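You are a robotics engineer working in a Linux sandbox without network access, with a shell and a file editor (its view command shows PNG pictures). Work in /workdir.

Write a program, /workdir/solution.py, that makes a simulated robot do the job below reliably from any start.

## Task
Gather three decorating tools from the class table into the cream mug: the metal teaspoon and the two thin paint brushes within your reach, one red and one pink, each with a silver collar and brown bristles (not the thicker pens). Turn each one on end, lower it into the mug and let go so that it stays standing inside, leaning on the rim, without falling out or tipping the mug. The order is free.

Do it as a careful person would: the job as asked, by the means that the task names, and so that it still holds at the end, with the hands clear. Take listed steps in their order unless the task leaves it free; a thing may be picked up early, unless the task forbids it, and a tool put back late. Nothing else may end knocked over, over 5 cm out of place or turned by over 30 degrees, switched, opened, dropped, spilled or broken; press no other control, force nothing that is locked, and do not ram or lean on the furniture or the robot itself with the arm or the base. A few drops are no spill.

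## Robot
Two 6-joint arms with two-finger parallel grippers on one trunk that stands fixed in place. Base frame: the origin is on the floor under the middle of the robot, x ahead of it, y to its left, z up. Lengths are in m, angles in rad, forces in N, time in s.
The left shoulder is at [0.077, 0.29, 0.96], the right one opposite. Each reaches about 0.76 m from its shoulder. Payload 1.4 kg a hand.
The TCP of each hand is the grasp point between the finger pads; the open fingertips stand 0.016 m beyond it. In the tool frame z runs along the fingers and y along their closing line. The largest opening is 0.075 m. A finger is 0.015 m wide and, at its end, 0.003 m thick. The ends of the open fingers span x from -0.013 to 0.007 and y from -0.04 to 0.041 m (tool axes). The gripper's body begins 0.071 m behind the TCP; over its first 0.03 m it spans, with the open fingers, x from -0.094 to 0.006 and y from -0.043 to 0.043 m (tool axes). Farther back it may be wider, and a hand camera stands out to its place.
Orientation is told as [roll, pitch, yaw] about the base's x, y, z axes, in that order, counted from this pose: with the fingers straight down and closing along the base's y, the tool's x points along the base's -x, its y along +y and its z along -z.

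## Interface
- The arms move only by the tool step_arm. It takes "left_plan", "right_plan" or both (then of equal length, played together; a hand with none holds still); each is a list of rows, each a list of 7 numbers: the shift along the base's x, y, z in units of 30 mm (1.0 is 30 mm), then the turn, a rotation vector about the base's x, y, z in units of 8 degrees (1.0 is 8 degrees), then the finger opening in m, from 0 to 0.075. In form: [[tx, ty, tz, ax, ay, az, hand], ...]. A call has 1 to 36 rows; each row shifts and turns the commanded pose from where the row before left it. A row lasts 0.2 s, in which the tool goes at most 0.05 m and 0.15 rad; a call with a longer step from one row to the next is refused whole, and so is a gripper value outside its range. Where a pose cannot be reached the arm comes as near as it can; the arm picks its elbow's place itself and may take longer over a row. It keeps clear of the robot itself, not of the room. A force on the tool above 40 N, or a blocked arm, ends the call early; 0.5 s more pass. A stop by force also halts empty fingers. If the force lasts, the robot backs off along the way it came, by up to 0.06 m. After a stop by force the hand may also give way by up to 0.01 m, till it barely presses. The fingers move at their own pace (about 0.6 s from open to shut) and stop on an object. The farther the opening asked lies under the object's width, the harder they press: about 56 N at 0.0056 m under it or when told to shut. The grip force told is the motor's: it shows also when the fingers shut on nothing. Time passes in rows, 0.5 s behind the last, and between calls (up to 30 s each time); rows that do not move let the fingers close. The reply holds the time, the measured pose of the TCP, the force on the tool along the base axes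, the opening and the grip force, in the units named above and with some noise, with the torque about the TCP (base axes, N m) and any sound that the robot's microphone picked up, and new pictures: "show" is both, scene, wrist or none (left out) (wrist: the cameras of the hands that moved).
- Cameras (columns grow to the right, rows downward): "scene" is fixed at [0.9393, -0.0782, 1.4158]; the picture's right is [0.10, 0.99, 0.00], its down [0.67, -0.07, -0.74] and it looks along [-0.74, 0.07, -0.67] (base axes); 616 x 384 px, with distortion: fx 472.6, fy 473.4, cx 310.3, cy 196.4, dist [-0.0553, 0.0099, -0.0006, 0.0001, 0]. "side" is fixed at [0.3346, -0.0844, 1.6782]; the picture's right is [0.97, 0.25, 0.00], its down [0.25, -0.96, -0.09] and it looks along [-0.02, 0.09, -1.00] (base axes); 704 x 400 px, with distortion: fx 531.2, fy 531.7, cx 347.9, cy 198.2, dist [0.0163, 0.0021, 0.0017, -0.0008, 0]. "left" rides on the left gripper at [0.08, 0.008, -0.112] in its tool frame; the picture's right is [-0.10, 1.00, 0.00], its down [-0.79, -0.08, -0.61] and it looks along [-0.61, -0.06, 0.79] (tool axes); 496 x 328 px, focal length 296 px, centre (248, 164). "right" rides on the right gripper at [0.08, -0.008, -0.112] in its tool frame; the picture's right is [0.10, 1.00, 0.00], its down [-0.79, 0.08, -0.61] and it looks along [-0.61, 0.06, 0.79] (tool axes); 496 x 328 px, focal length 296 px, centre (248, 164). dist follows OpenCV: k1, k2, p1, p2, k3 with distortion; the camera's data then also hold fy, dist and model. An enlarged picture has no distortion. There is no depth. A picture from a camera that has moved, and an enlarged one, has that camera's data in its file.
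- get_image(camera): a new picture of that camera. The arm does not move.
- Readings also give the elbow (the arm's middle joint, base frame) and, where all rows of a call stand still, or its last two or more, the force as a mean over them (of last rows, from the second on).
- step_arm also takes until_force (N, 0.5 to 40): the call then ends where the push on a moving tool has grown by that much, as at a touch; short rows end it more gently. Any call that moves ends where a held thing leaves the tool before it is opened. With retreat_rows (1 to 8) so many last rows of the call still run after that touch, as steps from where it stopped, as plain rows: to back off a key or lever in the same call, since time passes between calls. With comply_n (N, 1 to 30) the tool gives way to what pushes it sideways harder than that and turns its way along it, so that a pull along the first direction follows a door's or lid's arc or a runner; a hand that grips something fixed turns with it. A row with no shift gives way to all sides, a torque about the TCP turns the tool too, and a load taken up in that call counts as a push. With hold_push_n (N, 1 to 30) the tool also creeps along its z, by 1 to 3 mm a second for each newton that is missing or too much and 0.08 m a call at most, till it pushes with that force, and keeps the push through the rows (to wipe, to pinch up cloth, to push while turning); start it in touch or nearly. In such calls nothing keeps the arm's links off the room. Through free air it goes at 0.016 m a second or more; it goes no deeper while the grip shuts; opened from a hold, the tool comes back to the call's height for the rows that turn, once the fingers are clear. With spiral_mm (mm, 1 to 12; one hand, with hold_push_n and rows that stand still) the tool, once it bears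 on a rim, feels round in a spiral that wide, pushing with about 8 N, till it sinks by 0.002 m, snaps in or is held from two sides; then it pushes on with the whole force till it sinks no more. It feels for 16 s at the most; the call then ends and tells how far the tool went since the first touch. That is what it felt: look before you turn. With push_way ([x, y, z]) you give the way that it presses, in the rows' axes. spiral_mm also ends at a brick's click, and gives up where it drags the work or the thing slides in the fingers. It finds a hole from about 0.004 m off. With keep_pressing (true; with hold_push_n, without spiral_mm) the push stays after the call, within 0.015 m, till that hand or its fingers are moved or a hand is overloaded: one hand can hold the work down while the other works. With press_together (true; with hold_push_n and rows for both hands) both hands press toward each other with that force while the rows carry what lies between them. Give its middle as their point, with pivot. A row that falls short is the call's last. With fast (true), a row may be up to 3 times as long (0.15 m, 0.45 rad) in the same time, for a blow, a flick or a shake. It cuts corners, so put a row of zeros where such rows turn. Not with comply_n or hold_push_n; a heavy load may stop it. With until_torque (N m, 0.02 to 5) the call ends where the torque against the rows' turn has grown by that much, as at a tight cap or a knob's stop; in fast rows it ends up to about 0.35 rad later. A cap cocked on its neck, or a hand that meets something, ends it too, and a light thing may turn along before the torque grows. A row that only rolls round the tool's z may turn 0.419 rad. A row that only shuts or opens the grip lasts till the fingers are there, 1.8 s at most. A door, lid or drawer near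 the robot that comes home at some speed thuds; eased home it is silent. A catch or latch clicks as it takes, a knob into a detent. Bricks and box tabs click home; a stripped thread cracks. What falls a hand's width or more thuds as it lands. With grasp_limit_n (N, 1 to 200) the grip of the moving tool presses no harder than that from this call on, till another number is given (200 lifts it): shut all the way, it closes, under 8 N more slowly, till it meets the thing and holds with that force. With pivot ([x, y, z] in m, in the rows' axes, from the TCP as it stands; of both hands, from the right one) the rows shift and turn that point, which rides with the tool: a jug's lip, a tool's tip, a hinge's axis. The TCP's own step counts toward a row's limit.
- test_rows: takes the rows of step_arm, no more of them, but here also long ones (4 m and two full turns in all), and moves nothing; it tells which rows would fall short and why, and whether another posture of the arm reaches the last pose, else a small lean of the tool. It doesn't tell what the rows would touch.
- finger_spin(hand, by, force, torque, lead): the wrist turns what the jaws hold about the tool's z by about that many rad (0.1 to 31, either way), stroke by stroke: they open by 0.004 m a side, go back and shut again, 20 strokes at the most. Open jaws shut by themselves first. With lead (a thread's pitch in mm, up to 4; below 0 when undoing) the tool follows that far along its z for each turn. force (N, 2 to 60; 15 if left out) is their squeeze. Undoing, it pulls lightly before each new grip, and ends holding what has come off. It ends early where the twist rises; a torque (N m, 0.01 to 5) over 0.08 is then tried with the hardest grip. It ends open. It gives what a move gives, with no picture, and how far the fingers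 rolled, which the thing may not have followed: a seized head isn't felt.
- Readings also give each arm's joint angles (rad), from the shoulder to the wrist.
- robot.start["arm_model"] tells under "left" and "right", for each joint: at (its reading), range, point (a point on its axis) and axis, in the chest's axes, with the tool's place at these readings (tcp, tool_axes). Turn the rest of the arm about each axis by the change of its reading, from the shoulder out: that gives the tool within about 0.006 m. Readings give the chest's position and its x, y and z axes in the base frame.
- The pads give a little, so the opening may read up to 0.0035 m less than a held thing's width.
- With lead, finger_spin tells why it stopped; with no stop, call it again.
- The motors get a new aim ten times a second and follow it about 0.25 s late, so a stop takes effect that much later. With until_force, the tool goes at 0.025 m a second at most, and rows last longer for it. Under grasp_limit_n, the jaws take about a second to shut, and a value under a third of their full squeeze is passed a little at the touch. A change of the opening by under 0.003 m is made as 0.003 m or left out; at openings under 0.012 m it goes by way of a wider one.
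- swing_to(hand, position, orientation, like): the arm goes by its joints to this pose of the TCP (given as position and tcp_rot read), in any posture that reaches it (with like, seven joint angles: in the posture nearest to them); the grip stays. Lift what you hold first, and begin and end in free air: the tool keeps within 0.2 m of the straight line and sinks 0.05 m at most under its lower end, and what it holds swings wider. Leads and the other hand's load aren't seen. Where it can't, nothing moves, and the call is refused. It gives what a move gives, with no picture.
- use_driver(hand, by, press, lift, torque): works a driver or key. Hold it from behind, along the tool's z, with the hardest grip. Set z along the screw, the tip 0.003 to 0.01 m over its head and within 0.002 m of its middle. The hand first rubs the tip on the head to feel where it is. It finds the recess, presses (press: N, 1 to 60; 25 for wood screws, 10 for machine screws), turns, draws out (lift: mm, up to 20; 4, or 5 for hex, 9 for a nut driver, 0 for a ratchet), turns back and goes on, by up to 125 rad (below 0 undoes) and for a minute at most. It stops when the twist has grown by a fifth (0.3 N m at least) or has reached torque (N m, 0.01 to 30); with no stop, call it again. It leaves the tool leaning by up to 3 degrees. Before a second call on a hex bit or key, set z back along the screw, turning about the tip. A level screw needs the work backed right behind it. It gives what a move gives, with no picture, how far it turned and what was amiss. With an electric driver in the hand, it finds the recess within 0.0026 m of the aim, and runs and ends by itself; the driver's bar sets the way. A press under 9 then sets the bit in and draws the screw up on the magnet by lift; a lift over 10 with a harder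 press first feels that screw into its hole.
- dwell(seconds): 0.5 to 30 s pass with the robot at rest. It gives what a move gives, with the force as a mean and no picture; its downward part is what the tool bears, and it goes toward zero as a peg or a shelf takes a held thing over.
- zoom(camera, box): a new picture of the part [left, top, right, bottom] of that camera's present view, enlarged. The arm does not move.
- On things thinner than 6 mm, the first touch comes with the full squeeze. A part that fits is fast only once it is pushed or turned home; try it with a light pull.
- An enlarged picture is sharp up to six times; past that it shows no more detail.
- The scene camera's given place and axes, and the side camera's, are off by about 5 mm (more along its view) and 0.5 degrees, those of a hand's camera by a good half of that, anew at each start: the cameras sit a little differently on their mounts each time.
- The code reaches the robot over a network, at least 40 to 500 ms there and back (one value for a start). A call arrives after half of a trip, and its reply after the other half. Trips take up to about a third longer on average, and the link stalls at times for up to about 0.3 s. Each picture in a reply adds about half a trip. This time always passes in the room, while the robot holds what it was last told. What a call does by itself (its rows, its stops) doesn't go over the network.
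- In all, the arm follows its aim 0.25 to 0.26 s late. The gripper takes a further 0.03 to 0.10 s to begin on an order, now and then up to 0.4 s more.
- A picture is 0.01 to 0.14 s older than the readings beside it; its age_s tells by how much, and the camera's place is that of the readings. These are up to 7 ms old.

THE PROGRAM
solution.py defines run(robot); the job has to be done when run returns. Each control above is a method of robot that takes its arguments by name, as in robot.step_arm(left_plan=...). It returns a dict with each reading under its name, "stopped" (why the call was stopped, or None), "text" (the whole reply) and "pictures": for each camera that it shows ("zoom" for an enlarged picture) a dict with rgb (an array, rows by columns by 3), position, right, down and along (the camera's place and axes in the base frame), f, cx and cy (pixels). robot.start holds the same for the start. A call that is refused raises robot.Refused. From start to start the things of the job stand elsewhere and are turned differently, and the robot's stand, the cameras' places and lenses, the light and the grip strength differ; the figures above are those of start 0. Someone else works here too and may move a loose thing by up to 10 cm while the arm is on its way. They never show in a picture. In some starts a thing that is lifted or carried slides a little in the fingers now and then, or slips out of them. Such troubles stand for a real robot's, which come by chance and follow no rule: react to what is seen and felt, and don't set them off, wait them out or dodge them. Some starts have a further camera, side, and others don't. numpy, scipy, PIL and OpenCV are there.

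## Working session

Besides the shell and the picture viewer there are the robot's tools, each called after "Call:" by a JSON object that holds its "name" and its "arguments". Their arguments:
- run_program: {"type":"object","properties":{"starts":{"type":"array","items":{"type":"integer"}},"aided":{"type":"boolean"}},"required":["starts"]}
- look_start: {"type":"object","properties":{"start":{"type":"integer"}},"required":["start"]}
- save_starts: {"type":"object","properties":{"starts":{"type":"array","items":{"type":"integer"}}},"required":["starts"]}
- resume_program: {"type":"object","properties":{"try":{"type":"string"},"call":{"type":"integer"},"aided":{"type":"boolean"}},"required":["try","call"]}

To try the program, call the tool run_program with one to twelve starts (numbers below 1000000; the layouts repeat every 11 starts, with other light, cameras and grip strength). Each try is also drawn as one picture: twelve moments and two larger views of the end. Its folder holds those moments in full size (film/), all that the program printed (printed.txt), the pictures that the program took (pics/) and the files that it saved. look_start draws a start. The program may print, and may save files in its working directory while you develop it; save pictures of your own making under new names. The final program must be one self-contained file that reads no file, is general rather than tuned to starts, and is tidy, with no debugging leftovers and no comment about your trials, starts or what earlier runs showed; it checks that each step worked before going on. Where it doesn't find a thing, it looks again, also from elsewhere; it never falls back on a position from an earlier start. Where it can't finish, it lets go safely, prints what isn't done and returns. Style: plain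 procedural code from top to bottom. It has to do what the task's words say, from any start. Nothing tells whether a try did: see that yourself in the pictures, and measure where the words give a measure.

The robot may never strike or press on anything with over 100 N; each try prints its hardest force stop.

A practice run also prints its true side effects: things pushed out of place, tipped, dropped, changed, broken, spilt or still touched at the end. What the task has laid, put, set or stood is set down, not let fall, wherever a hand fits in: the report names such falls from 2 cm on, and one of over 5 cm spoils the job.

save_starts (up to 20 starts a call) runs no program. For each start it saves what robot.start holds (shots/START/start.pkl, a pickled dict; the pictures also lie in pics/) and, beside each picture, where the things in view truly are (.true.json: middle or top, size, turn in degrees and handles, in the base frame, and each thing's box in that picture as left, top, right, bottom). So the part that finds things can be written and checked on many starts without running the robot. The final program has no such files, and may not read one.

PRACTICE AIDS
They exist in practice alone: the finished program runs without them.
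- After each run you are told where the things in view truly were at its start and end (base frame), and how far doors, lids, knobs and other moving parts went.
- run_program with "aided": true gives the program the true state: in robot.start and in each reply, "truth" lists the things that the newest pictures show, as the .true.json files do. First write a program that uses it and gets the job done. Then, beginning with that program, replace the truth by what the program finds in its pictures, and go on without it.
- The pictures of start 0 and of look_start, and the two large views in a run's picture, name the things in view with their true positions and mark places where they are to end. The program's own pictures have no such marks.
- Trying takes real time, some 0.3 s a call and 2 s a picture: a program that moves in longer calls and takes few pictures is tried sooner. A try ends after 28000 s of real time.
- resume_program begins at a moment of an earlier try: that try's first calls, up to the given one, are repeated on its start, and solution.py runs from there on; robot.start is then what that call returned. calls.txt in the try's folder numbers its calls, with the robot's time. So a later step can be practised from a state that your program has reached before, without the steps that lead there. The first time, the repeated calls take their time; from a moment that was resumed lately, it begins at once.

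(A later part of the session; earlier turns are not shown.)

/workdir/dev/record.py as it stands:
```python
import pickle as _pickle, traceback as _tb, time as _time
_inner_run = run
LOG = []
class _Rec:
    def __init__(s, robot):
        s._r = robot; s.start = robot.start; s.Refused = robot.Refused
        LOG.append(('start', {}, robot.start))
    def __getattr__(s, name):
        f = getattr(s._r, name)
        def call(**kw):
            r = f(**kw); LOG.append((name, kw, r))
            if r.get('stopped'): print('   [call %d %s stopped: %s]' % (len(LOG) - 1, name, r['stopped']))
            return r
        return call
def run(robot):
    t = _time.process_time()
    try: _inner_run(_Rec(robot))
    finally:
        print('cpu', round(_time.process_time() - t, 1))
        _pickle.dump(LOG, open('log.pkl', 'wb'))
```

```bash
cd /workdir && ls && wc -l src/*.py && cat build.py && cat dev/trace.py
```

```text
ba.py
build.py
calls.py
dev
feas.py
fit.py
geo.py
kin.py
lay.py
mkbench.py
mont.py
pics
runs
shots
show.py
solution.py
src
start0
summ.py
t1.py
t10.py
t11.py
t12.py
t13.py
t14.py
t15.py
t16.py
t17.py
t18.py
t19.py
t2.py
t20.py
t21.py
t22.py
t23.py
t24.py
t25.py
t26.py
t27.py
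t28.py
t29.py
t3.py
t30.py
t31.py
t32.py
t33.py
t34.py
t35.py
t36.py
t37.py
t38.py
t39.py
t4.py
t40.py
t41.py
t42.py
t43.py
t44.py
t45.py
t46.py
t47.py
t48.py
t49.py
t5.py
t50.py
t51.py
t52.py
t53.py
t6.py
t7.py
t8.py
t8s.py
t9.py
tips.py
v
  431 src/a_core.py
  323 src/b_vision.py
  290 src/c_plan.py
  166 src/d_act.py
  212 src/e_run.py
 1422 total
import sys,glob
src=''.join(open(f).read().rstrip('\n')+'\n\n\n' for f in sorted(glob.glob('src/*.py'))).rstrip('\n')+'\n'
for f in sys.argv[1:]: src+='\n\n'+open(f).read()
if len(sys.argv)>1: src+='\n\n'+open('dev/record.py').read()
open('solution.py','w').write(src)
compile(src,'solution.py','exec')
print(len(src.splitlines()),'lines')
EV = []
_rig = {}
_line = []
def _flush():
    if _line: print(' '.join(_line)); _line.clear()
def _wrap(fname, after):
    f = globals()[fname]
    def g(*a, **k):
        r = f(*a, **k); after(r, *a, **k); return r
    globals()[fname] = g
def _ev(tag, **kw):
    rig = _rig['rig']
    EV.append(dict(tag=tag, call=len(LOG) - 1, error=rig["error"].copy(), mug=None if rig["mug"] is None else rig["mug"].copy(), standing=dict(rig["standing"]), **dict(_rig.get('now', {}), **kw)))
_wrap('make_rig', lambda r, *a: _rig.update(rig=r))
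def _planned(p, rig, name, *a):
    _flush()
    if p:
        _rig['now'] = dict(name=name, hand=p['hand'])
        _line.append('%s %s %s t%.0f r%.0f' % (name[:4], p['hand'][0], p['hold'], np.degrees(p['tilt']), np.degrees(p['roll'])))
_wrap('plan_pick', _planned)
def _refound(r, view, name, tail, way):
    near = view['tool'][0][2] < TABLE + 0.06
    _ev('near' if near else 'hover', tail=tail, way=way, found=r); _line.append('%s%.2f' % ('n' if near else 'h', r[1]))
_wrap('refind_lying', _refound)
def _opened(r, rig, hand, opening, **k):
    if opening == 0: _line.append('o%.1f' % (1000 * rig['reply'][hand + '_opening']))
_wrap('set_opening', _opened)
def _held(r, view, before, name, grip, pose, opening, mug):
    _ev('entry', grip=grip, found=r); _line.append('held%.2f d%.0f o%.1f' % (r[1], 1000 * norm(r[0]['foot'] - grip['foot']), 1000 * opening))
_wrap('find_held', _held)
def _watched(r, rig): _ev('watch', moved=r[1]); _line.append('m?' if r[1] is None else 'm%.0f' % (1000 * r[1]))
_wrap('watch_mug', _watched)
def _stood(r, views, mugs, name, expected):
    _ev('stand', name=name, found=r, expected=expected); _line.append('%s%d:%.2f' % (name[0].upper(), len(views), r[1]))
_wrap('find_standing', _stood)
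def _looked(r, rig, hand, spot, roll=None):
    if r is not None: _ev('cal' if roll is not None else 'above' if spot[2] > TABLE + 0.01 else 'search', hand=hand)
    if roll is None and spot[2] < TABLE + 0.01: _line.append('.')
_wrap('look_at', _looked)
_wrap('picture_table', lambda r, rig: _ev('scene'))
_wrap('calibrate', lambda r, rig, hand: r or _line.append('NOCAL ' + hand))
def _released(r, rig, pick):
    p, R = tool_pose(pick['hand'], true_joints(rig, pick['hand'])); _line.append('L%.0f' % np.degrees(np.arccos((R @ pick['grip']['rise'])[2])))
_wrap('let_go', _released)
_run = run
def run(robot):
    try: _run(robot)
    finally:
        _flush(); _pickle.dump((_rig['rig']['error'], _rig['rig']['doubt'], EV), open('cal.pkl', 'wb'))
```

```bash
cd /workdir && cat src/a_core.py src/b_vision.py
```

```text
"""Stand the teaspoon and the two thin paint brushes in the cream mug."""
from functools import partial

import cv2
import numpy as np
from scipy.optimize import least_squares
from scipy.spatial.transform import Rotation

TABLE = 0.73
UP = np.array([0.0, 0.0, 1.0])
SIDE = {"left": 1, "right": -1}


# ---------------------------------------------------------------- geometry

def turn(vector):
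    return Rotation.from_rotvec(vector).as_matrix()


def heading(angle):
    return np.stack([np.cos(angle), np.sin(angle), 0.0 * angle], -1)


def norm(vector):
    return np.linalg.norm(vector, axis=-1)


def grid(*values):
    """All combinations of the given values, one flat array for each."""
    return [a.ravel() for a in np.meshgrid(*values, indexing="ij")]


def hand_axes(yaw, tilt, roll):
    """Tool axes that look along yaw, with the fingers tilted forward and rolled sideways."""
    angles = np.stack(np.broadcast_arrays(-tilt, roll, yaw), -1)
    return Rotation.from_euler("yxz", angles).as_matrix() @ np.diag([-1.0, 1.0, -1.0])


# -------------------------------------------------------------- kinematics
# Both arms are described by the same six angles: swing, shoulder, elbow, wrist pitch,
# wrist yaw and roll. All functions take batches.

UPPER_ARM, FOREARM, FOREARM_BEND, WRIST_LINK, SHOULDER_OUT = 0.264, 0.2522, 0.2408, 0.0739, 0.02
WRIST_TO_TCP = np.array([0.044, 0.0, 0.1665])
JOINT_LOW = np.radians([-100, -60, 24, -76, 14, -111])
JOINT_HIGH = np.radians([100, 105, 150, 76, 166, 111])
LOW_WEIGHT = np.array([1, 1, 0.2, 1, 1, 1])


def shoulder(hand):
    return np.array([0.06, 0.3 * SIDE[hand], 0.96])


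def arm_corners(hand, q):
    """Places of the shoulder, the elbow and the two joints of the wrist, along the first axis."""
    swing, lift, elbow, pitch = np.moveaxis(q, -1, 0)[:4, ..., None]
    out = heading(swing[..., 0])
    links = (UPPER_ARM, lift), (FOREARM, lift + elbow - FOREARM_BEND), (WRIST_LINK, lift + elbow + pitch)
    return np.cumsum([shoulder(hand) + SHOULDER_OUT * out] + [length * (np.sin(a) * out + np.cos(a) * UP) for length, a in links], 0)


def tool_pose(hand, q):
    forearm_end, wrist = arm_corners(hand, q)[2:]
    link, across = (wrist - forearm_end) / WRIST_LINK, heading(q[..., 0] + np.pi / 2)
    yaw, roll = q[..., 4:5], q[..., 5:]
    z = np.sin(yaw) * link + np.cos(yaw) * across
    y = np.sin(yaw) * across - np.cos(yaw) * link
    x = np.cross(y, z)
    axes = np.stack([np.cos(roll) * x - np.sin(roll) * y, np.sin(roll) * x + np.cos(roll) * y, z], -1)
    return wrist + axes @ WRIST_TO_TCP, axes


def arm_points(hand, q):
    """Points along the middle of the arm, from the shoulder to the gripper's body."""
    corners = arm_corners(hand, q)
    corners = np.concatenate([corners, [corners[-1] + 0.09 * tool_pose(hand, q)[1][..., 2]]])
    shares = [np.linspace(a, b, count + 1)[1:] for a, b, count in zip(corners, corners[1:], (4, 4, 1, 2))]
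    return np.moveaxis(np.concatenate(shares), 0, -2)


def joints_for(hand, position, axes):
    """Joint angles that give a tool pose; beyond reach, those of the stretched arm."""
    wrist = position - axes @ WRIST_TO_TCP - shoulder(hand)
    swing = np.arctan2(wrist[..., 1], wrist[..., 0])
    out = np.einsum("...i,...ij->...j", heading(swing), axes)
    across = np.einsum("...i,...ij->...j", heading(swing + np.pi / 2), axes)
    link = np.arctan2(out[..., 2], axes[..., 2, 2]) % (2 * np.pi)
    reach = norm(wrist[..., :2]) - SHOULDER_OUT - WRIST_LINK * np.sin(link)
    rise = wrist[..., 2] - WRIST_LINK * np.cos(link)
    cosine = (reach ** 2 + rise ** 2 - UPPER_ARM ** 2 - FOREARM ** 2) / (2 * UPPER_ARM * FOREARM)
    bend = np.arccos(np.clip(cosine, -1, 1))
    lift = np.arctan2(reach, rise) - np.arctan2(FOREARM * np.sin(bend), UPPER_ARM + FOREARM * np.cos(bend))
    elbow = bend + FOREARM_BEND
    yaw = np.arccos(np.clip(across[..., 2], -1, 1))
    return np.stack([swing, lift, elbow, link - lift - elbow, yaw, np.arctan2(-across[..., 0], across[..., 1])], -1)


def joint_room(q):
    """Room of the tightest joint, negative outside its range. A nearly stretched elbow has little reach to give."""
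    return np.minimum((q - JOINT_LOW) * LOW_WEIGHT, JOINT_HIGH - q).min(-1)


# ----------------------------------------------------------------- cameras
# A view is a picture with its camera's calibrated place ("at") and axes.

def project(view, points):
    local = (np.asarray(points) - view["at"]) @ view["axes"]
    depth = np.maximum(local[..., 2], 1e-3)
    return np.stack([view["f"] * local[..., 0] / depth + view["cx"],
                     view["f"] * local[..., 1] / depth + view["cy"]], -1)


def on_plane(view, pixels, height):
    """Where the rays through the pixels meet a level plane."""
    pixels = np.asarray(pixels, float)
    local = np.stack([(pixels[..., 0] - view["cx"]) / view["f"], (pixels[..., 1] - view["cy"]) / view["f"],
                      np.ones(pixels.shape[:-1])], -1)
    rays = local @ view["axes"].T
    return view["at"] + rays * ((height - view["at"][2]) / np.minimum(rays[..., 2], -0.02))[..., None]


def sample(view, image, points):
    """Values of an image of the view at a two-dimensional array of points, and which of them it shows."""
    pixels = (project(view, points) - 0.5).astype(np.float32)
    shown = cv2.remap(view["clear"], pixels, None, cv2.INTER_NEAREST) > 0
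    return cv2.remap(image, pixels, None, cv2.INTER_LINEAR, borderMode=cv2.BORDER_REPLICATE), shown


def plane_points(centre, half, step, height):
    """A square grid on a level plane: x grows with the column, y with the row."""
    offsets = step * np.arange(-round(half / step), round(half / step) + 1)
    x, y = np.meshgrid(centre[0] + offsets, centre[1] + offsets)
    return np.stack([x, y, np.full_like(x, height)], -1)


def blur(image, sigma, mask=None):
    image = image.astype(np.float32)
    if mask is None:
        return cv2.GaussianBlur(image, (0, 0), sigma)
    weight = (mask if image.ndim == 2 else np.dstack([mask] * image.shape[2])).astype(np.float32)
    return blur(image * weight, sigma) / (blur(weight, sigma) + 1e-6)


def disc(radius):
    return cv2.getStructuringElement(cv2.MORPH_ELLIPSE, (2 * radius + 1, 2 * radius + 1))


# ---------------------------------------------------------- the hand's shape
# In the tool frame. The fingers are wedges: straight on the camera's side, sloping on the other.

FINGER_EDGE = np.array([[0.006, 0.016], [0.006, 0.0], [0.006, -0.015], [0.006, -0.03], [0.006, -0.045],
                        [-0.006, 0.016], [-0.014, 0.008], [-0.022, 0.0], [-0.032, -0.01], [-0.042, -0.02],
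                        [-0.054, -0.03], [-0.072, -0.043], [-0.097, -0.051]])
CARRIAGE = np.stack(grid([-0.097, -0.065, -0.03, 0.006], [-0.046, -0.023, 0.0, 0.023, 0.046], [-0.056, -0.085]), -1)
CAMERA_MOUNT = np.array([[0.03, 0.0, -0.118], [0.055, 0.0, -0.118], [0.075, 0.0, -0.118], [0.088, 0.0, -0.138]]
                        + [[x, y, z] for x, z in ((0.088, -0.107), (0.104, -0.123)) for y in (-0.02, 0.0, 0.02)])
WRIST = np.stack(grid([-0.075, -0.044, -0.013], [-0.03, 0.03], [-0.12, -0.16, -0.2]), -1)
WIDE_OPEN = 0.075


def finger_thickness(z):
    return np.interp(z, [-0.043, -0.009, 0.016], [0.027, 0.007, 0.003])


def finger_points(opening, sign):
    x, z = FINGER_EDGE.T
    return np.concatenate([np.stack([x, sign * (opening / 2 + share * finger_thickness(z)), z], -1) for share in (0, 1)])


def hand_points(opening):
    return np.concatenate([finger_points(opening, 1), finger_points(opening, -1), CARRIAGE, CAMERA_MOUNT, WRIST])


def gap_to_box(points, low, high):
    outside = np.maximum(np.subtract(low, points), np.subtract(points, high))
    return norm(np.maximum(outside, 0)) + np.minimum(outside.max(-1), 0)


def gap_to_hand(position, axes, opening, points):
    """Distance of each of the points from the solid hand, for a batch of poses."""
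    local = (points - position[..., None, :]) @ axes
    x, y, z = np.moveaxis(local, -1, 0)
    slope = np.interp(z, FINGER_EDGE[:4:-1, 1], FINGER_EDGE[:4:-1, 0])
    fingers = np.max([z - 0.016, -0.056 - z, x - 0.006, 0.7 * (slope - x), np.abs(y) - opening / 2 - finger_thickness(z)], 0)
    return np.min([fingers] + [gap_to_box(local, part.min(0), part.max(0)) for part in (CARRIAGE, CAMERA_MOUNT, WRIST)], 0)


def placed(position, axes, points):
    """Points of the tool frame in the base frame, for a batch of poses."""
    return position[..., None, :] + points @ np.swapaxes(axes, -1, -2)


# ------------------------------------------------------------- calibration
# The motors' angles and the cameras' mounts are all a little off. One error vector holds
# the scene camera's turn and shift and, for each arm, six joint offsets and its camera's
# turn and shift. Each hand picture of the table is matched with the scene camera's and refines it.

SCENE_ERROR = slice(0, 6)
JOINT_ERROR = {"left": slice(6, 12), "right": slice(18, 24)}
MOUNT_ERROR = {"left": slice(12, 18), "right": slice(24, 30)}
ERROR_SPREAD = np.array([0.008] * 3 + [0.006] * 3 + 2 * ([0.012, 0.02, 0.02, 0.05, 0.04, 0.04] + [0.005] * 3 + [0.004] * 3))
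JOINT_PLAY = np.radians([0.15, 0.2, 0.2, 0.35, 0.35, 0.3])
SHARPNESS = 0.00075
FINGERTIPS = np.array([[0.0055, -0.0387, 0.0155], [0.0055, 0.0387, 0.0155]])


def read_joints(reply, hand):
    swing, lift, _, elbow, pitch, yaw, roll = reply[hand + "_joint angles"]
    side = SIDE[hand]
    return np.array([-side * swing, lift, elbow, pitch, np.pi / 2 - side * (yaw - np.pi / 2), side * roll])


def picture_axes(picture):
    return Rotation.from_matrix(np.stack([picture["right"], picture["down"], picture["along"]], -1)).as_matrix()


def make_rig(robot):
    """Everything that is known about the robot and the table."""
    rig = {"robot": robot, "reply": robot.start, "error": np.zeros(30), "doubt": np.diag(ERROR_SPREAD ** 2),
           "scene_at": np.array(robot.start["pictures"]["scene"]["position"]), "mount": {}, "cast": {}, "opening": {},
           "hands": list(SIDE), "mug": None, "standing": {}, "missed": []}
    for hand in SIDE:
        picture = robot.start["pictures"][hand]
        position, axes = tool_pose(hand, read_joints(robot.start, hand))
        rig["mount"][hand] = ((picture["position"] - position) @ axes, axes.T @ picture_axes(picture))
        rig["opening"][hand] = float(np.clip(robot.start[hand + "_opening"], 0, WIDE_OPEN))
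    return rig


def true_joints(rig, hand):
    return read_joints(rig["reply"], hand) + rig["error"][JOINT_ERROR[hand]]


def calibrated(rig, view, error=None):
    """The view with its camera placed by the given, or else the present, calibration."""
    error = rig["error"] if error is None else error
    hand = view["camera"]
    if hand == "scene":
        slip = error[SCENE_ERROR]
        return dict(view, at=view["position"] + slip[3:], axes=turn(slip[:3]) @ view["given_axes"])
    slip = error[MOUNT_ERROR[hand]]
    position, axes = tool_pose(hand, view["joints"] + error[JOINT_ERROR[hand]])
    offset, mount_axes = rig["mount"][hand]
    return dict(view, at=position + axes @ (offset + slip[3:]), axes=axes @ turn(slip[:3]) @ mount_axes,
                tool=(position, axes))


def make_view(rig, camera, picture):
    """A calibrated view, with a mask of the pixels that a hand camera's own fingers leave clear."""
    clear = picture.get("filled", np.ones(picture["rgb"].shape[:2])).astype(np.uint8)
    view = dict(picture, camera=camera, given_axes=picture_axes(picture), clear=clear, cast=rig["cast"].get(camera),
                rgb=picture["rgb"].astype(np.float32))
    if camera != "scene":
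        view["joints"] = read_joints(rig["reply"], camera)
    view = calibrated(rig, view)
    if camera != "scene":
        opening = rig["reply"][camera + "_opening"]
        for part in (finger_points(opening, 1), finger_points(opening, -1), CARRIAGE * [1, 1.6, 1]):
            outline = cv2.convexHull(project(view, placed(*view["tool"], part)).astype(np.int32))
            cv2.fillConvexPoly(view["clear"], outline, 0)
        view["clear"] = cv2.erode(view["clear"], disc(3))
    return view


def hand_view(rig, hand):
    step(rig, hand, [[0.0] * 6 + [rig["opening"][hand]]], show="wrist")
    return make_view(rig, hand, rig["reply"]["pictures"][hand])


def stitched(tiles):
    """Enlarged pictures from one camera joined into one, with their exposures evened out."""
    size, f = np.array(tiles[0]["rgb"].shape[1::-1]), tiles[0]["f"]
    corners = np.array([(np.outer([0, 1], size) - [tile["cx"], tile["cy"]]) * f / tile["f"] for tile in tiles])
    low = corners.min((0, 1))
    width, height = np.ceil(corners.max((0, 1)) - low).astype(int)
    ramp = np.outer(*(np.minimum(np.arange(n), np.arange(n)[::-1]) + 0.5 for n in size[::-1]))
    total, weight = np.zeros((height, width, 3), np.float32), np.zeros((height, width, 1), np.float32)
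    for tile, corner in zip(tiles, corners):
        scale = f / tile["f"]
        placing = np.c_[scale * np.eye(2), corner[0] - low + (scale - 1) / 2]
        rgb = cv2.warpAffine(tile["rgb"].astype(np.float32), placing, (width, height), borderMode=cv2.BORDER_REPLICATE)
        share = cv2.warpAffine(ramp.astype(np.float32), placing, (width, height))[..., None]
        both = (share * weight)[..., 0] > 0
        gain = np.median((total[both] / weight[both] + 1) / (rgb[both] + 1), 0) if both.any() else 1
        total, weight = total + gain * rgb * share, weight + share
    rgb = np.where(weight > 0.1, total / (weight + 1e-6), np.median(tiles[0]["rgb"], (0, 1)))
    return dict(tiles[0], rgb=rgb, cx=-low[0], cy=-low[1], filled=weight[..., 0] > 0.1)


def scene_view(rig, points):
    """A sharp picture from the scene camera that covers the points, as far as it sees them."""
    whole = make_view(rig, "scene", rig["robot"].start["pictures"]["scene"])
    size, pixels = np.array(whole["rgb"].shape[1::-1]), project(whole, points)
    part = size / np.clip(norm(points.mean(0) - whole["at"]) / whole["f"] / SHARPNESS, 1, 6)
    spare = np.maximum(part - np.ptp(pixels, axis=0), 0) / 2
    first, last = np.clip([pixels.min(0) - spare, pixels.max(0) + spare - part], 0, size - part)
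    counts = np.ceil((last - first) / (0.88 * part) - 0.05).astype(int) + 1
    corners = np.stack(grid(*map(np.linspace, first, last, counts)), -1)
    tiles = [rig["robot"].zoom(camera="scene", box=np.r_[corner, corner + part].tolist())["pictures"]["zoom"]
             for corner in corners]
    return make_view(rig, "scene", stitched(tiles))


def refine(rig, misfit):
    """Fold a measurement into the calibration, unless it disagrees with what is known."""
    root = np.linalg.cholesky(rig["doubt"])
    fit = least_squares(lambda v: np.r_[v, misfit(rig["error"] + root @ v)], np.zeros(30), method="lm")
    if norm(fit.x) > 7:
        return False
    rig["error"] = rig["error"] + root @ fit.x
    rig["doubt"] = root @ np.linalg.inv(fit.jac.T @ fit.jac) @ root.T
    return True


def texture(view, points):
    """Fine pattern of the table, free of the cameras' brightness, and where it is seen."""
< truncated lines 317-486 >
...    * soft(blur(green, 2 * millimetre), -1.6, -1.1))
    if before is not None:
        scale = view["f"] / before["f"]
        shift = [view[key] - scale * before[key] + (scale - 1) / 2 for key in ("cx", "cy")]
        change = colours - cv2.warpAffine(balanced(before), np.c_[scale * np.eye(2), shift], green.shape[::-1])
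        colours, steel = change - np.median(change, (0, 1)), 1
        paint = paint * soft(np.abs(colours).max(2), 0.1, 0.25)
    thin = np.tanh(blur(standing_out(colours, 20 * millimetre), 0.8 * millimetre) / 0.2) * (1 - paint)
    glint = steel * np.tanh(blur(standing_out(colours, 10 * millimetre), 2.5 * millimetre) / 0.15)
    down, right = np.gradient(blur(colours, 0.25 * millimetre), 1 / millimetre, axis=(0, 1))
    edges = blur(np.dstack([part.mean(2) for part in (down ** 2 - right ** 2, -2 * down * right, down ** 2 + right ** 2)]),
                 0.8 * millimetre)
    return dict(view, marks=np.dstack([paint, (red - green) / 0.15, thin, glint]).astype(np.float32),
                edges=edges[..., :2] / (edges[..., 2:] + EDGE ** 2))


def tool_parts(name):
    """Each part's mark, stations along the tool, offsets of its inside and surround, and weight.

    A negative weight stands for places where the mark has to be absent.
    """
    length = LENGTH[name]
    if name == "teaspoon":
        return [(THIN, np.linspace(0.003, 0.088, 10), 0.0015, 0.01, 0.7),
                (GLINT, np.linspace(0.105, 0.131, 4), 0.007, 0.024, 1),
                (THIN, np.array([-0.013, -0.009, -0.005]), 0.0, 0.01, -0.5)]
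    return [(PAINT, np.linspace(0.003, length - 0.037, 16), 0.001, 0.007, 1),
            (THIN, length - np.array([0.028, 0.023, 0.018]), 0.001, 0.008, 0.2),
            (REDNESS, length - np.array([0.009, 0.006]), 0.0, 0.007, 0.4),
            (PAINT, np.r_[-0.008, -0.003, length - np.array([0.031, 0.025, 0.019])], 0.0, 0.02, -1)]


def outline_match(view, points, in_sight):
    """How well the picture's edges run along each of the lines of points."""
    middles = (points[:, 1:] + points[:, :-1]) / 2
    edges, seen = sample(view, view["edges"], middles)
    run = np.diff(project(view, points), axis=1) @ [1, 1j]
    agreement = np.real((edges @ [1, -1j]) * (run / (np.abs(run) + 1e-6)) ** 2)
    return np.maximum(np.where(seen & in_sight(middles), agreement, 0.2).mean(1), 0)


def likeness(view, name, tails, ways, ups, in_sight=lambda points: True):
    """How well a marked view shows the tool in each of the poses, from 0 to 1."""
    across = np.cross(tails - view["at"], ways)
    across /= norm(across)[:, None]
    result = np.ones(len(tails))
    for mark, stations, inside, outside, weight in tool_parts(name):
        arch = np.interp(stations, *SPOON_ARCH) * (name == "teaspoon")
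        spine = tails[:, None] + stations[:, None] * ways[:, None] + arch[:, None] * ups[:, None]
        points = spine[:, :, None] + np.array([-inside, inside, -outside, outside])[:, None] * across[:, None, None]
        values, shown = sample(view, view["marks"], points.reshape(len(tails), -1, 3))
        values, shown = values.reshape(len(tails), -1, 4, 4), shown.reshape(len(tails), -1, 4)
        seen = shown[..., :2].all(-1) & in_sight(spine)
        contrast = np.clip(values[..., :2, mark].mean(-1) - (values[..., 2:, mark] * shown[..., 2:]).max(-1), 0, 1)
        evidence = np.where(seen, contrast if weight > 0 else 1 - contrast, 0.3 if weight > 0 else 0.8).mean(1)
        if mark == PAINT and weight > 0:
            redder = soft((values[..., :2, REDNESS].mean(-1) * seen).max(1), 3.5, 4.4)
            evidence *= 0.5 + 0.5 * (redder if name == "red brush" else 1 - redder)
        result *= 1 - abs(weight) * (1 - evidence)
    if name == "teaspoon":
        axes = np.stack(np.broadcast_arrays(ways, np.cross(ups, ways), ups), -1)
        left, right, bowl = (outline_match(view, placed(tails, axes, line), in_sight) for line in SPOON_OUTLINE)
        result = np.sqrt(result * (left + right) / 2 * soft(bowl, 0.1, 0.7))
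    return result


def best_fit(score, guesses, steps, keep=6):
    """Improve the best few guesses on ever finer grids; gives the best values and their score."""
    scores = np.concatenate([score(guesses[i:i + 4000]) for i in range(0, len(guesses), 4000)])
    nudges = np.stack(grid(*[step * np.array([0, -2, -1, 1, 2]) if step else [0] for step in steps]), -1)
    found = []
    for _ in range(keep):
        values = guesses[scores.argmax()]
        scores[(np.abs(guesses - values) <= 5 * np.array(steps)).all(1)] = -1
        for scale in (2, 1, 1, 0.5, 0.25):
            tried = score(values + scale * nudges)
            values = values + scale * nudges[tried.argmax()]
        found.append((values, tried.max()))
    return max(found, key=lambda fit: fit[1])


def middle_of(name, pose):
    return pose["tail"] + LENGTH[name] / 2 * pose["way"]


def one_sided(view, tails, ways):
    """How much the colour differs between the two sides of a handle, as it does along a mere gap between two things."""
    spine, aside = tails[:, None] + np.linspace(0.01, 0.08, 5)[:, None] * ways[:, None], 0.011 * np.cross(UP, ways)[:, None]
    (left, left_seen), (right, right_seen) = (sample(view, view["marks"], spine + sign * aside) for sign in (1, -1))
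    return soft(np.abs(np.median((left - right)[..., REDNESS] * left_seen * right_seen, 1)), 0.4, 1.1)


def fit_lying(view, name, anchor, guesses):
    """The best pose on the table, either side up, from guesses of the angle and of a point at anchor from the tail."""
    def poses(values):
        ways = heading(values[:, 2])
        return np.c_[values[:, :2], np.full(len(values), LYING_HEIGHT[name])] - anchor * ways, ways, values[:, 3:] * UP

    def score(values):
        tails, ways, ups = poses(values)
        doubt = 0.4 * one_sided(view, tails, ways) if name == "teaspoon" else 0
        return likeness(view, name, tails, ways, ups) * (1 - doubt) * np.where(values[:, 3] > 0, 1, 0.88)

    index, face = grid(np.arange(len(guesses)), [1, -1] if name == "teaspoon" else [1])
    values, best = best_fit(score, np.c_[guesses[index], face], [0.0015, 0.0015, 0.02, 0])
    return {key: vectors[0] for key, vectors in zip(("tail", "way", "up"), poses(values[None]))}, best


def find_lying(view, name, centre, half):
    """The tool on the table within a square: its pose and its likeness."""
    view = with_marks(view, centre)
    points = plane_points(centre, half, 0.002, LYING_HEIGHT[name])
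    marks, seen = sample(view, view["marks"], points)
    if name == "teaspoon":
        anchor, mark = BOWL_MIDDLE, blur(marks[..., GLINT] * seen, 4) - blur(marks[..., GLINT] * seen, 12)
        likely = (mark > 0.2) & (mark > 0.9 * cv2.dilate(mark, disc(5)))
    else:
        anchor, mark = LENGTH[name] / 2, marks[..., PAINT] * seen
        likely = (mark > 0.6) & (cv2.blur(mark, (13, 13)) < 0.6)
    likely &= within_reach(points)
    if not likely.any():
        return None, 0.0
    spots = points[likely][np.argsort(-mark[likely])[:1200]]
    index, angle = grid(np.arange(len(spots)), np.radians(np.arange(0, 360, 3)))
    return fit_lying(view, name, anchor, np.c_[spots[index, :2], angle])


def refind_lying(view, name, tail, way):
    """The tool close to where it was seen before: its pose and its likeness."""
    along, aside, angle = grid(np.linspace(-0.018, 0.018, 13), np.linspace(-0.012, 0.012, 13), np.linspace(-0.1, 0.1, 7))
    middles = tail + (LENGTH[name] / 2 + along[:, None]) * way + aside[:, None] * np.cross(UP, way)
    guesses = np.c_[middles[:, :2], np.arctan2(way[1], way[0]) + angle]
    return fit_lying(with_marks(view, middles.mean(0)), name, LENGTH[name] / 2, guesses)


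def within_reach(points):
    return np.minimum(*(norm(points - shoulder(hand)) for hand in SIDE)) < 0.8


# ------------------------------------------------------------- seeing the mug

MUG_FLOOR, MUG_RIM, MUG_INNER, MUG_OUTER = TABLE + 0.009, TABLE + 0.097, 0.035, 0.039
HANDLE_TOP, HANDLE_OUT = TABLE + 0.086, 0.077
AROUND = heading(np.radians(np.arange(0, 360, 10)))


def cream_marks(view):
    """Maps of the brightness, of how well the colour fits the mug's glaze, and of that or else a glare."""
    red, green, blue = balanced(view).transpose(2, 0, 1)
    warm, yellow = blur(red - green, 1), blur(green - blue, 1)
    cream = soft(yellow, 0.03, 0.08) * soft(yellow, 0.28, 0.22) * soft(warm, -0.05, -0.01) * soft(warm, 0.13, 0.09)
    return np.dstack([green, cream, np.maximum(cream, soft(blur(view["rgb"].max(2), 1), 215, 240))]).astype(np.float32)


def find_mug(view, centre, half):
    """The mug within a square, by its bright rim round a shaded inside and by its wall: its place and its likeness."""
    marks = cream_marks(view)

    def score(values):
        middles = np.c_[values, np.full(len(values), MUG_RIM)][:, None]
        (rim, rim_seen), (wall, seen), (deep, _) = (sample(view, marks, middles + radius * AROUND)
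                                                    for radius in (0.037, 0.0325, 0.026))
        evidence = np.tanh(np.maximum(rim[..., 0] - wall[..., 0], 0) / 0.25) * np.maximum(wall[..., 1], deep[..., 1])
        outside = middles + (0.036 * AROUND - np.array([0.025, 0.045, 0.065, 0.085])[:, None, None] * UP).reshape(-1, 3)
        glaze, glaze_seen = sample(view, marks, outside)
        sight = view["at"] - outside
        facing = soft(np.sum(sight * np.tile(AROUND, (4, 1)), -1) / norm(sight), 0.2, 0.4)
        bare = np.sum(facing * np.where(glaze_seen, 1 - glaze[..., 2], 0.6), 1) / (facing.sum(1) + 1)
        return np.where(rim_seen & seen, evidence, 0.15).mean(1) * (1 - 0.6 * bare)

    points = plane_points(centre, half, 0.003, MUG_RIM)
    inside, seen = sample(view, marks, points)
    likely = (cv2.dilate(blur(inside[..., 1] * seen, 4), disc(5)) > 0.3) & within_reach(points)
    if not likely.any():
        return None, 0.0
    values, best = best_fit(score, points[likely][:, :2], [0.0015, 0.0015])
    return np.r_[values, TABLE], best


# ------------------------------------------- seeing tools in the hand and the mug

def past_mug(view, mug, points):
    """Which of the points the mug's wall does not hide."""
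    rays = view["at"] - points
    at_rim = points + rays * (np.maximum(MUG_RIM - points[..., 2], 0) / rays[..., 2])[..., None]
    inside = norm((points - mug)[..., :2]) < MUG_OUTER
    return (points[..., 2] > MUG_RIM) | (inside == (norm((at_rim - mug)[..., :2]) < MUG_OUTER - 0.004 * inside))


def without(view, points):
    """The view with the part masked that a solid body round the points covers."""
    return dict(view, clear=cv2.fillConvexPoly(view["clear"].copy(), cv2.convexHull(project(view, points).astype(np.int32)), 0))


def ends(name, foot, rise, head_up):
    """Tail and way of a tool that is given by its lower end."""
    return (foot, rise) if head_up else (foot + LENGTH[name] * rise, -rise)


def find_held(view, before, name, grip, pose, opening, mug):
    """The grip that a view shows, as the tool may have slid and turned between the pads, and its likeness."""
    position, axes = pose
    view = with_marks(view, position, before)
    pinch = grip["foot"] + (LENGTH[name] - 0.02) * grip["rise"]
    spread = np.array([0.7, 0.06, 0.025, 0.025])
    for part in (finger_points(opening, 1), finger_points(opening, -1), CARRIAGE, WRIST):
        if norm(placed(position, axes, part).mean(0) - view["at"]) < norm(position - view["at"]) + 0.01:
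            view = without(view, placed(position, axes, part))

    def grips(values):
        swing = turn(values[:, :1] * [0, 1, 0])
        rise, up = swing @ grip["rise"], swing @ grip["up"]
        return pinch + values[:, 2:3] * [0, 1, 0] + values[:, 3:] * up - (LENGTH[name] - 0.02 + values[:, 1:2]) * rise, rise, up

    def score(values):
        foot, rise, up = (vector @ axes.T for vector in grips(values))
        found = likeness(view, name, *ends(name, position + foot, rise, grip["by_head"]), up, lambda p: past_mug(view, mug, p))
        return found / (1 + norm(values / spread) ** 2)

    guesses = np.stack(grid(np.linspace(-1.5, 1.5, 101), np.linspace(-0.03, 0.03, 11), *[np.linspace(-0.009, 0.009, 7)] * 2), -1)
    values, best = best_fit(score, guesses, [0.015, 0.002, 0.001, 0.001])
    foot, rise, up = grips(values[None])
    return dict(grip, foot=foot[0], rise=rise[0], up=up[0]), best * (1 + norm(values / spread) ** 2)


def rim_cover(view, mug, angles):
    """How surely something dark covers the bright rim in each of the directions, seen from above."""
    around = np.radians(np.arange(0, 360, 3))
    ring = mug + (MUG_RIM - TABLE) * UP + np.array([0.036, 0.037, 0.038])[:, None, None] * heading(around)
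    colours, seen = sample(view, balanced(view), ring)
    light = colours[..., 1].max(0)
    cover = np.where(seen.all(0), soft(np.median(light) - light, 0.12, 0.33), 0.3)
    return np.interp(angles, around, np.max([np.roll(cover, shift) for shift in range(-3, 4)], 0), period=2 * np.pi)


def leaning(feet, toward, out):
    """Feet and rises, counted from the mug's place, of tools that lean on the rim in the given directions."""
    feet = np.c_[feet, np.full(len(feet), MUG_FLOOR + 0.002 - TABLE)]
    rises = (MUG_RIM - TABLE) * UP + out * heading(toward) - feet
    return feet, rises / norm(rises)[:, None]


def find_standing(views, mugs, name, expected):
    """The tool in the mug, from views with the mug's place in each: how it leans on the rim, and its likeness."""
    views = [with_marks(view, mug + 0.06 * UP) for view, mug in zip(views, mugs)]
    angles = np.radians(np.arange(0, 360, 5))
    cover = np.ones(len(angles))
    if name == "teaspoon" and views[-1]["camera"] != "scene":
        cover = rim_cover(views[-1], mugs[-1], angles)

    def seen(values):
        feet, rises = leaning(values[:, :2], values[:, 2], values[:, 3:4])
        ups = np.cross(rises, heading(values[:, 2] + np.pi / 2 * values[:, 4]))
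        ups /= norm(ups)[:, None]
        found = [likeness(view, name, *ends(name, mug + feet, rises, expected["by_head"]), ups, lambda p: past_mug(view, mug, p))
                 * soft(norm(np.cross(rises, view["at"] - mug - feet)) / norm(view["at"] - mug), 0.03, 0.15)
                 for view, mug in zip(views, mugs)]
        possible = (norm(values[:, :2]) < MUG_INNER) & (np.abs(values[:, 3] - 0.03) < 0.01)
        return np.mean(found, 0) * np.interp(values[:, 2], angles, cover, period=2 * np.pi) * possible, feet, rises

    def score(values):
        found, _, rises = seen(values)
        return found / (1 + norm(rises - expected["rise"]) ** 2)

    across = np.linspace(-0.03, 0.03, 11)
    guesses = np.stack(grid(across, across, angles, [0.03], range(4 if name == "teaspoon" else 1)), -1)
    values, _ = best_fit(score, guesses[norm(guesses[:, :2]) < MUG_INNER], [0.002, 0.002, 0.04, 0.002, 0])
    found, feet, rises = seen(values[None])
    return dict(expected, foot=feet[0], rise=rises[0]), found[0]
```

```bash
cd /workdir && sed -n 312,431p src/a_core.py; echo -------; sed -n 1,60p src/b_vision.py
```

```text
    return True


def texture(view, points):
    """Fine pattern of the table, free of the cameras' brightness, and where it is seen."""
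    colours, seen = sample(view, view["rgb"], points)
    light = np.log(colours.mean(2) + 10)
    return np.tanh((blur(light, 1, seen) - blur(light, 5, seen)) / 0.05) * seen, seen


def table_matches(rig, view, step_size, reach):
    """Pairs of table points, as the hand camera and as the scene camera place the same patch."""
    middle = on_plane(view, [view["cx"], view["cy"] / 2], TABLE)
    points = plane_points(middle, 0.22 + reach * step_size, step_size, TABLE)
    own, seen = texture(view, points)
    known, _ = texture(calibrated(rig, rig["survey"]), points)
    patch = 13
    seen &= norm(points - view["at"]) < 4 * (view["at"][2] - TABLE)
    seen = cv2.erode(seen.astype(np.uint8), np.ones((2 * patch + 5, 2 * patch + 5)))
    places = np.arange(patch + reach, len(points) - patch - reach, 8)
    pairs = []
    for row, col in zip(*grid(places, places)):
        if not seen[row, col]:
            continue
        piece = own[row - patch:row + patch + 1, col - patch:col + patch + 1]
        area = known[row - patch - reach:row + patch + reach + 1, col - patch - reach:col + patch + reach + 1]
        fit = cv2.matchTemplate(area, piece, cv2.TM_CCOEFF_NORMED)
        _, best, _, (x, y) = cv2.minMaxLoc(fit)
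        if best < 0.55 or not (1 < x < 2 * reach - 1 and 1 < y < 2 * reach - 1):
            continue
        near = fit[y - 2:y + 3, x - 2:x + 3]
        if best - max(near[::4].max(), near[:, ::4].max()) < 0.03:
            continue
        fine = [(a - b) / (2 * (a + b - 2 * best) - 1e-9) for a, b in (near[2, 1:4:2], near[1:4:2, 2])]
        pairs.append([points[row, col], points[row, col] + step_size * np.r_[np.add([x, y], fine) - reach, 0]])
    return np.reshape(pairs, (-1, 2, 3))


def register(rig, view, coarse=False):
    """Refine the calibration with a hand view of the table. Gives the corrected view, or None."""
    joints = JOINT_ERROR[view["camera"]]
    rig["doubt"][joints, joints] += np.diag(JOINT_PLAY ** 2)
    before = rig["error"], rig["doubt"]
    scene = calibrated(rig, rig["survey"])
    for step_size, reach in ([(0.002, 32)] if coarse else []) + [(0.001, 14), (0.001, 5)]:
        view, scene = calibrated(rig, view), calibrated(rig, scene)
        pairs = table_matches(rig, view, step_size, reach)
        rig["error"], rig["doubt"] = before
        if len(pairs) < 12:
            return None
        _, agree = cv2.findHomography(pairs[:, 0, :2] / step_size, pairs[:, 1, :2] / step_size, cv2.RANSAC, 1.2)
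        pairs = pairs[agree.ravel() > 0]
        if len(pairs) < 12:
            return None
        own, known = project(view, pairs[:, 0]), project(scene, pairs[:, 1])
        noise = 0.5 * step_size * np.sqrt(len(pairs) / 12)

        def misfit(error):
            apart = on_plane(calibrated(rig, view, error), own, TABLE) - on_plane(calibrated(rig, scene, error), known, TABLE)
            return apart[:, :2].ravel() / noise

        if not refine(rig, misfit):
            return None
    return calibrated(rig, view)


def register_fingertips(rig, views):
    """Find the open fingertips in several views of one hand camera and refine its mount."""
    brightest = np.max([blur(view["rgb"].max(2), 0.6) for view in views], 0)
    view, found = calibrated(rig, views[-1]), []
    for col, row in project(view, placed(*view["tool"], FINGERTIPS)).astype(int):
        window = cv2.resize(brightest[row - 24:row + 32, col - 24:col + 24], None, fx=4, fy=4, interpolation=cv2.INTER_CUBIC)
        dark = window < (np.percentile(window, 3) + np.percentile(window, 70)) / 2
        _, labels = cv2.connectedComponents(cv2.morphologyEx(dark.astype(np.uint8), cv2.MORPH_OPEN, disc(4)))
        rows, cols = np.nonzero(labels == np.bincount(labels[-1], labels[-1] > 0).argmax())
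        found.append([col - 24 + (cols[rows < rows.min() + 5].mean() + 0.5) / 4, row - 24 + rows.min() / 4])

    def misfit(error):
        moved = calibrated(rig, view, error)
        return (project(moved, placed(*moved["tool"], FINGERTIPS)) - found).ravel() / 0.6

    return refine(rig, misfit)


# ------------------------------------------------------------------ motion

def step(rig, hand, rows, **options):
    """Play rows on one arm; gives the reason for a stop, or None."""
    rows = np.array(rows, float).tolist()
    for first in range(0, len(rows), 36):
        try:
            rig["reply"] = rig["robot"].step_arm(**{hand + "_plan": rows[first:first + 36]}, **options)
        except rig["robot"].Refused as refusal:
            return f"the move was refused: {refusal}"
        if rig["reply"]["stopped"]:
            return rig["reply"]["stopped"]
    return None


def turns_between(axes):
    return Rotation.from_matrix(axes[1:] @ np.swapaxes(axes[:-1], 1, 2)).as_rotvec()


def follow(rig, hand, waypoints, pace=0.04, **options):
    """Move through true joint positions, by at most pace metres a row."""
    corners = np.vstack([true_joints(rig, hand), waypoints])
    path = np.concatenate([np.linspace(a, b, 30) for a, b in zip(corners, corners[1:])])
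    positions, axes = tool_pose(hand, path)
    effort = np.maximum(norm(np.diff(positions, axis=0)) / pace, norm(turns_between(axes)) / min(5 * pace, 0.13))
    progress = np.r_[0, np.cumsum(effort)]
    marks = np.linspace(0, progress[-1], int(progress[-1]) + 2)
    path = np.stack([np.interp(marks, progress, joint) for joint in path.T], -1)
    positions, axes = tool_pose(hand, path - rig["error"][JOINT_ERROR[hand]])
    rows = np.c_[np.diff(positions, axis=0) / 0.03, turns_between(axes) / np.radians(8), np.full(len(path) - 1, rig["opening"][hand])]
    return step(rig, hand, rows, **options)


def set_opening(rig, hand, opening, **options):
    rig["opening"][hand] = opening
    return step(rig, hand, [[0.0] * 6 + [opening]] * 2, **options)
-------
# ----------------------------------------------------------- seeing the tools
# A tool's pose is the place of its tail end, the way from there to its head, and where its hollow side faces ("up").

LENGTH = {"teaspoon": 0.140, "red brush": 0.135, "pink brush": 0.155}
LYING_HEIGHT = {"teaspoon": TABLE + 0.009, "red brush": TABLE + 0.0035, "pink brush": TABLE + 0.0035}
BOWL_MIDDLE = 0.1175
SPOON_ARCH = [0, 0.022, 0.085, 0.1], [-0.0055, -0.007, 0.006, 0.0005]
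SPOON_OUTLINE = [np.stack([along, side * np.interp(along, [0.015, 0.08], [0.004, 0.0015]), np.interp(along, *SPOON_ARCH)], -1)
                 for along in [np.linspace(0.002, 0.09, 10)] for side in (1, -1)]
SPOON_OUTLINE.append([BOWL_MIDDLE, 0, 0.0005] + [0.023, 0.0145, 0] * heading(np.linspace(-2.8, 2.8, 21)))
PAINT, REDNESS, THIN, GLINT = range(4)
EDGE = 0.05


def soft(value, low, high):
    return np.clip((value - low) / (high - low), 0, 1)


def some_colours(view):
    return np.log(blur(view["rgb"], 0.6)[::4, ::4][view["clear"][::4, ::4] > 0] + 10)


def colour_cast(views):
    """The tint of a camera. The things with the most blue light are the grey table cloth and the white mat."""
    some = np.vstack([some_colours(view) for view in views])
    some = some[some.max(1) < np.log(260)]
    return np.median((some - some[:, 1:2])[some[:, 2] >= np.percentile(some[:, 2], 70)], 0)


def balanced(view):
    """Log colours of the view, counted from the grey of the table cloth and the mat."""
    cast = colour_cast([view]) if view["cast"] is None else view["cast"]
    some = some_colours(view) - cast
    grey = some[(np.ptp(some, axis=1) < 0.1) & (some[:, 1] > np.median(some[:, 1]))]
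    return np.log(blur(view["rgb"], 0.6) + 10) - cast - np.median((grey if len(grey) > 200 else some)[:, 1])


def standing_out(colours, size):
    """How far each pixel's log colour lies from the median of its surround."""
    levels = np.clip(64 * colours + 190, 0, 255).astype(np.uint8)
    return cv2.absdiff(levels, cv2.medianBlur(levels, 2 * int(size / 2) + 3)).max(2) / 64


def with_marks(view, spot, before=None):
    """The view with maps of its edges and of how much each pixel looks like paint, is red, is thin and glints.

    With an earlier view from the same place, the things that have not changed are left out.
    """
    millimetre = 0.001 * view["f"] / norm(spot - view["at"])
    colours = balanced(view)
    red, green, blue = colours.transpose(2, 0, 1)
    paint = soft(np.minimum(red - green, red + blue - 2 * green), 0.06, 0.36)
    tint = blur(np.dstack([red - green, green - blue]), 2 * millimetre)
    steel = (soft(tint[..., 0], -0.14, -0.05) * soft(tint[..., 0], 0.3, 0.18) * soft(tint[..., 1], 0.55, 0.35)
             * soft(blur(green, 2 * millimetre), -1.6, -1.1))
    if before is not None:
        scale = view["f"] / before["f"]
        shift = [view[key] - scale * before[key] + (scale - 1) / 2 for key in ("cx", "cy")]
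        change = colours - cv2.warpAffine(balanced(before), np.c_[scale * np.eye(2), shift], green.shape[::-1])
        colours, steel = change - np.median(change, (0, 1)), 1
```

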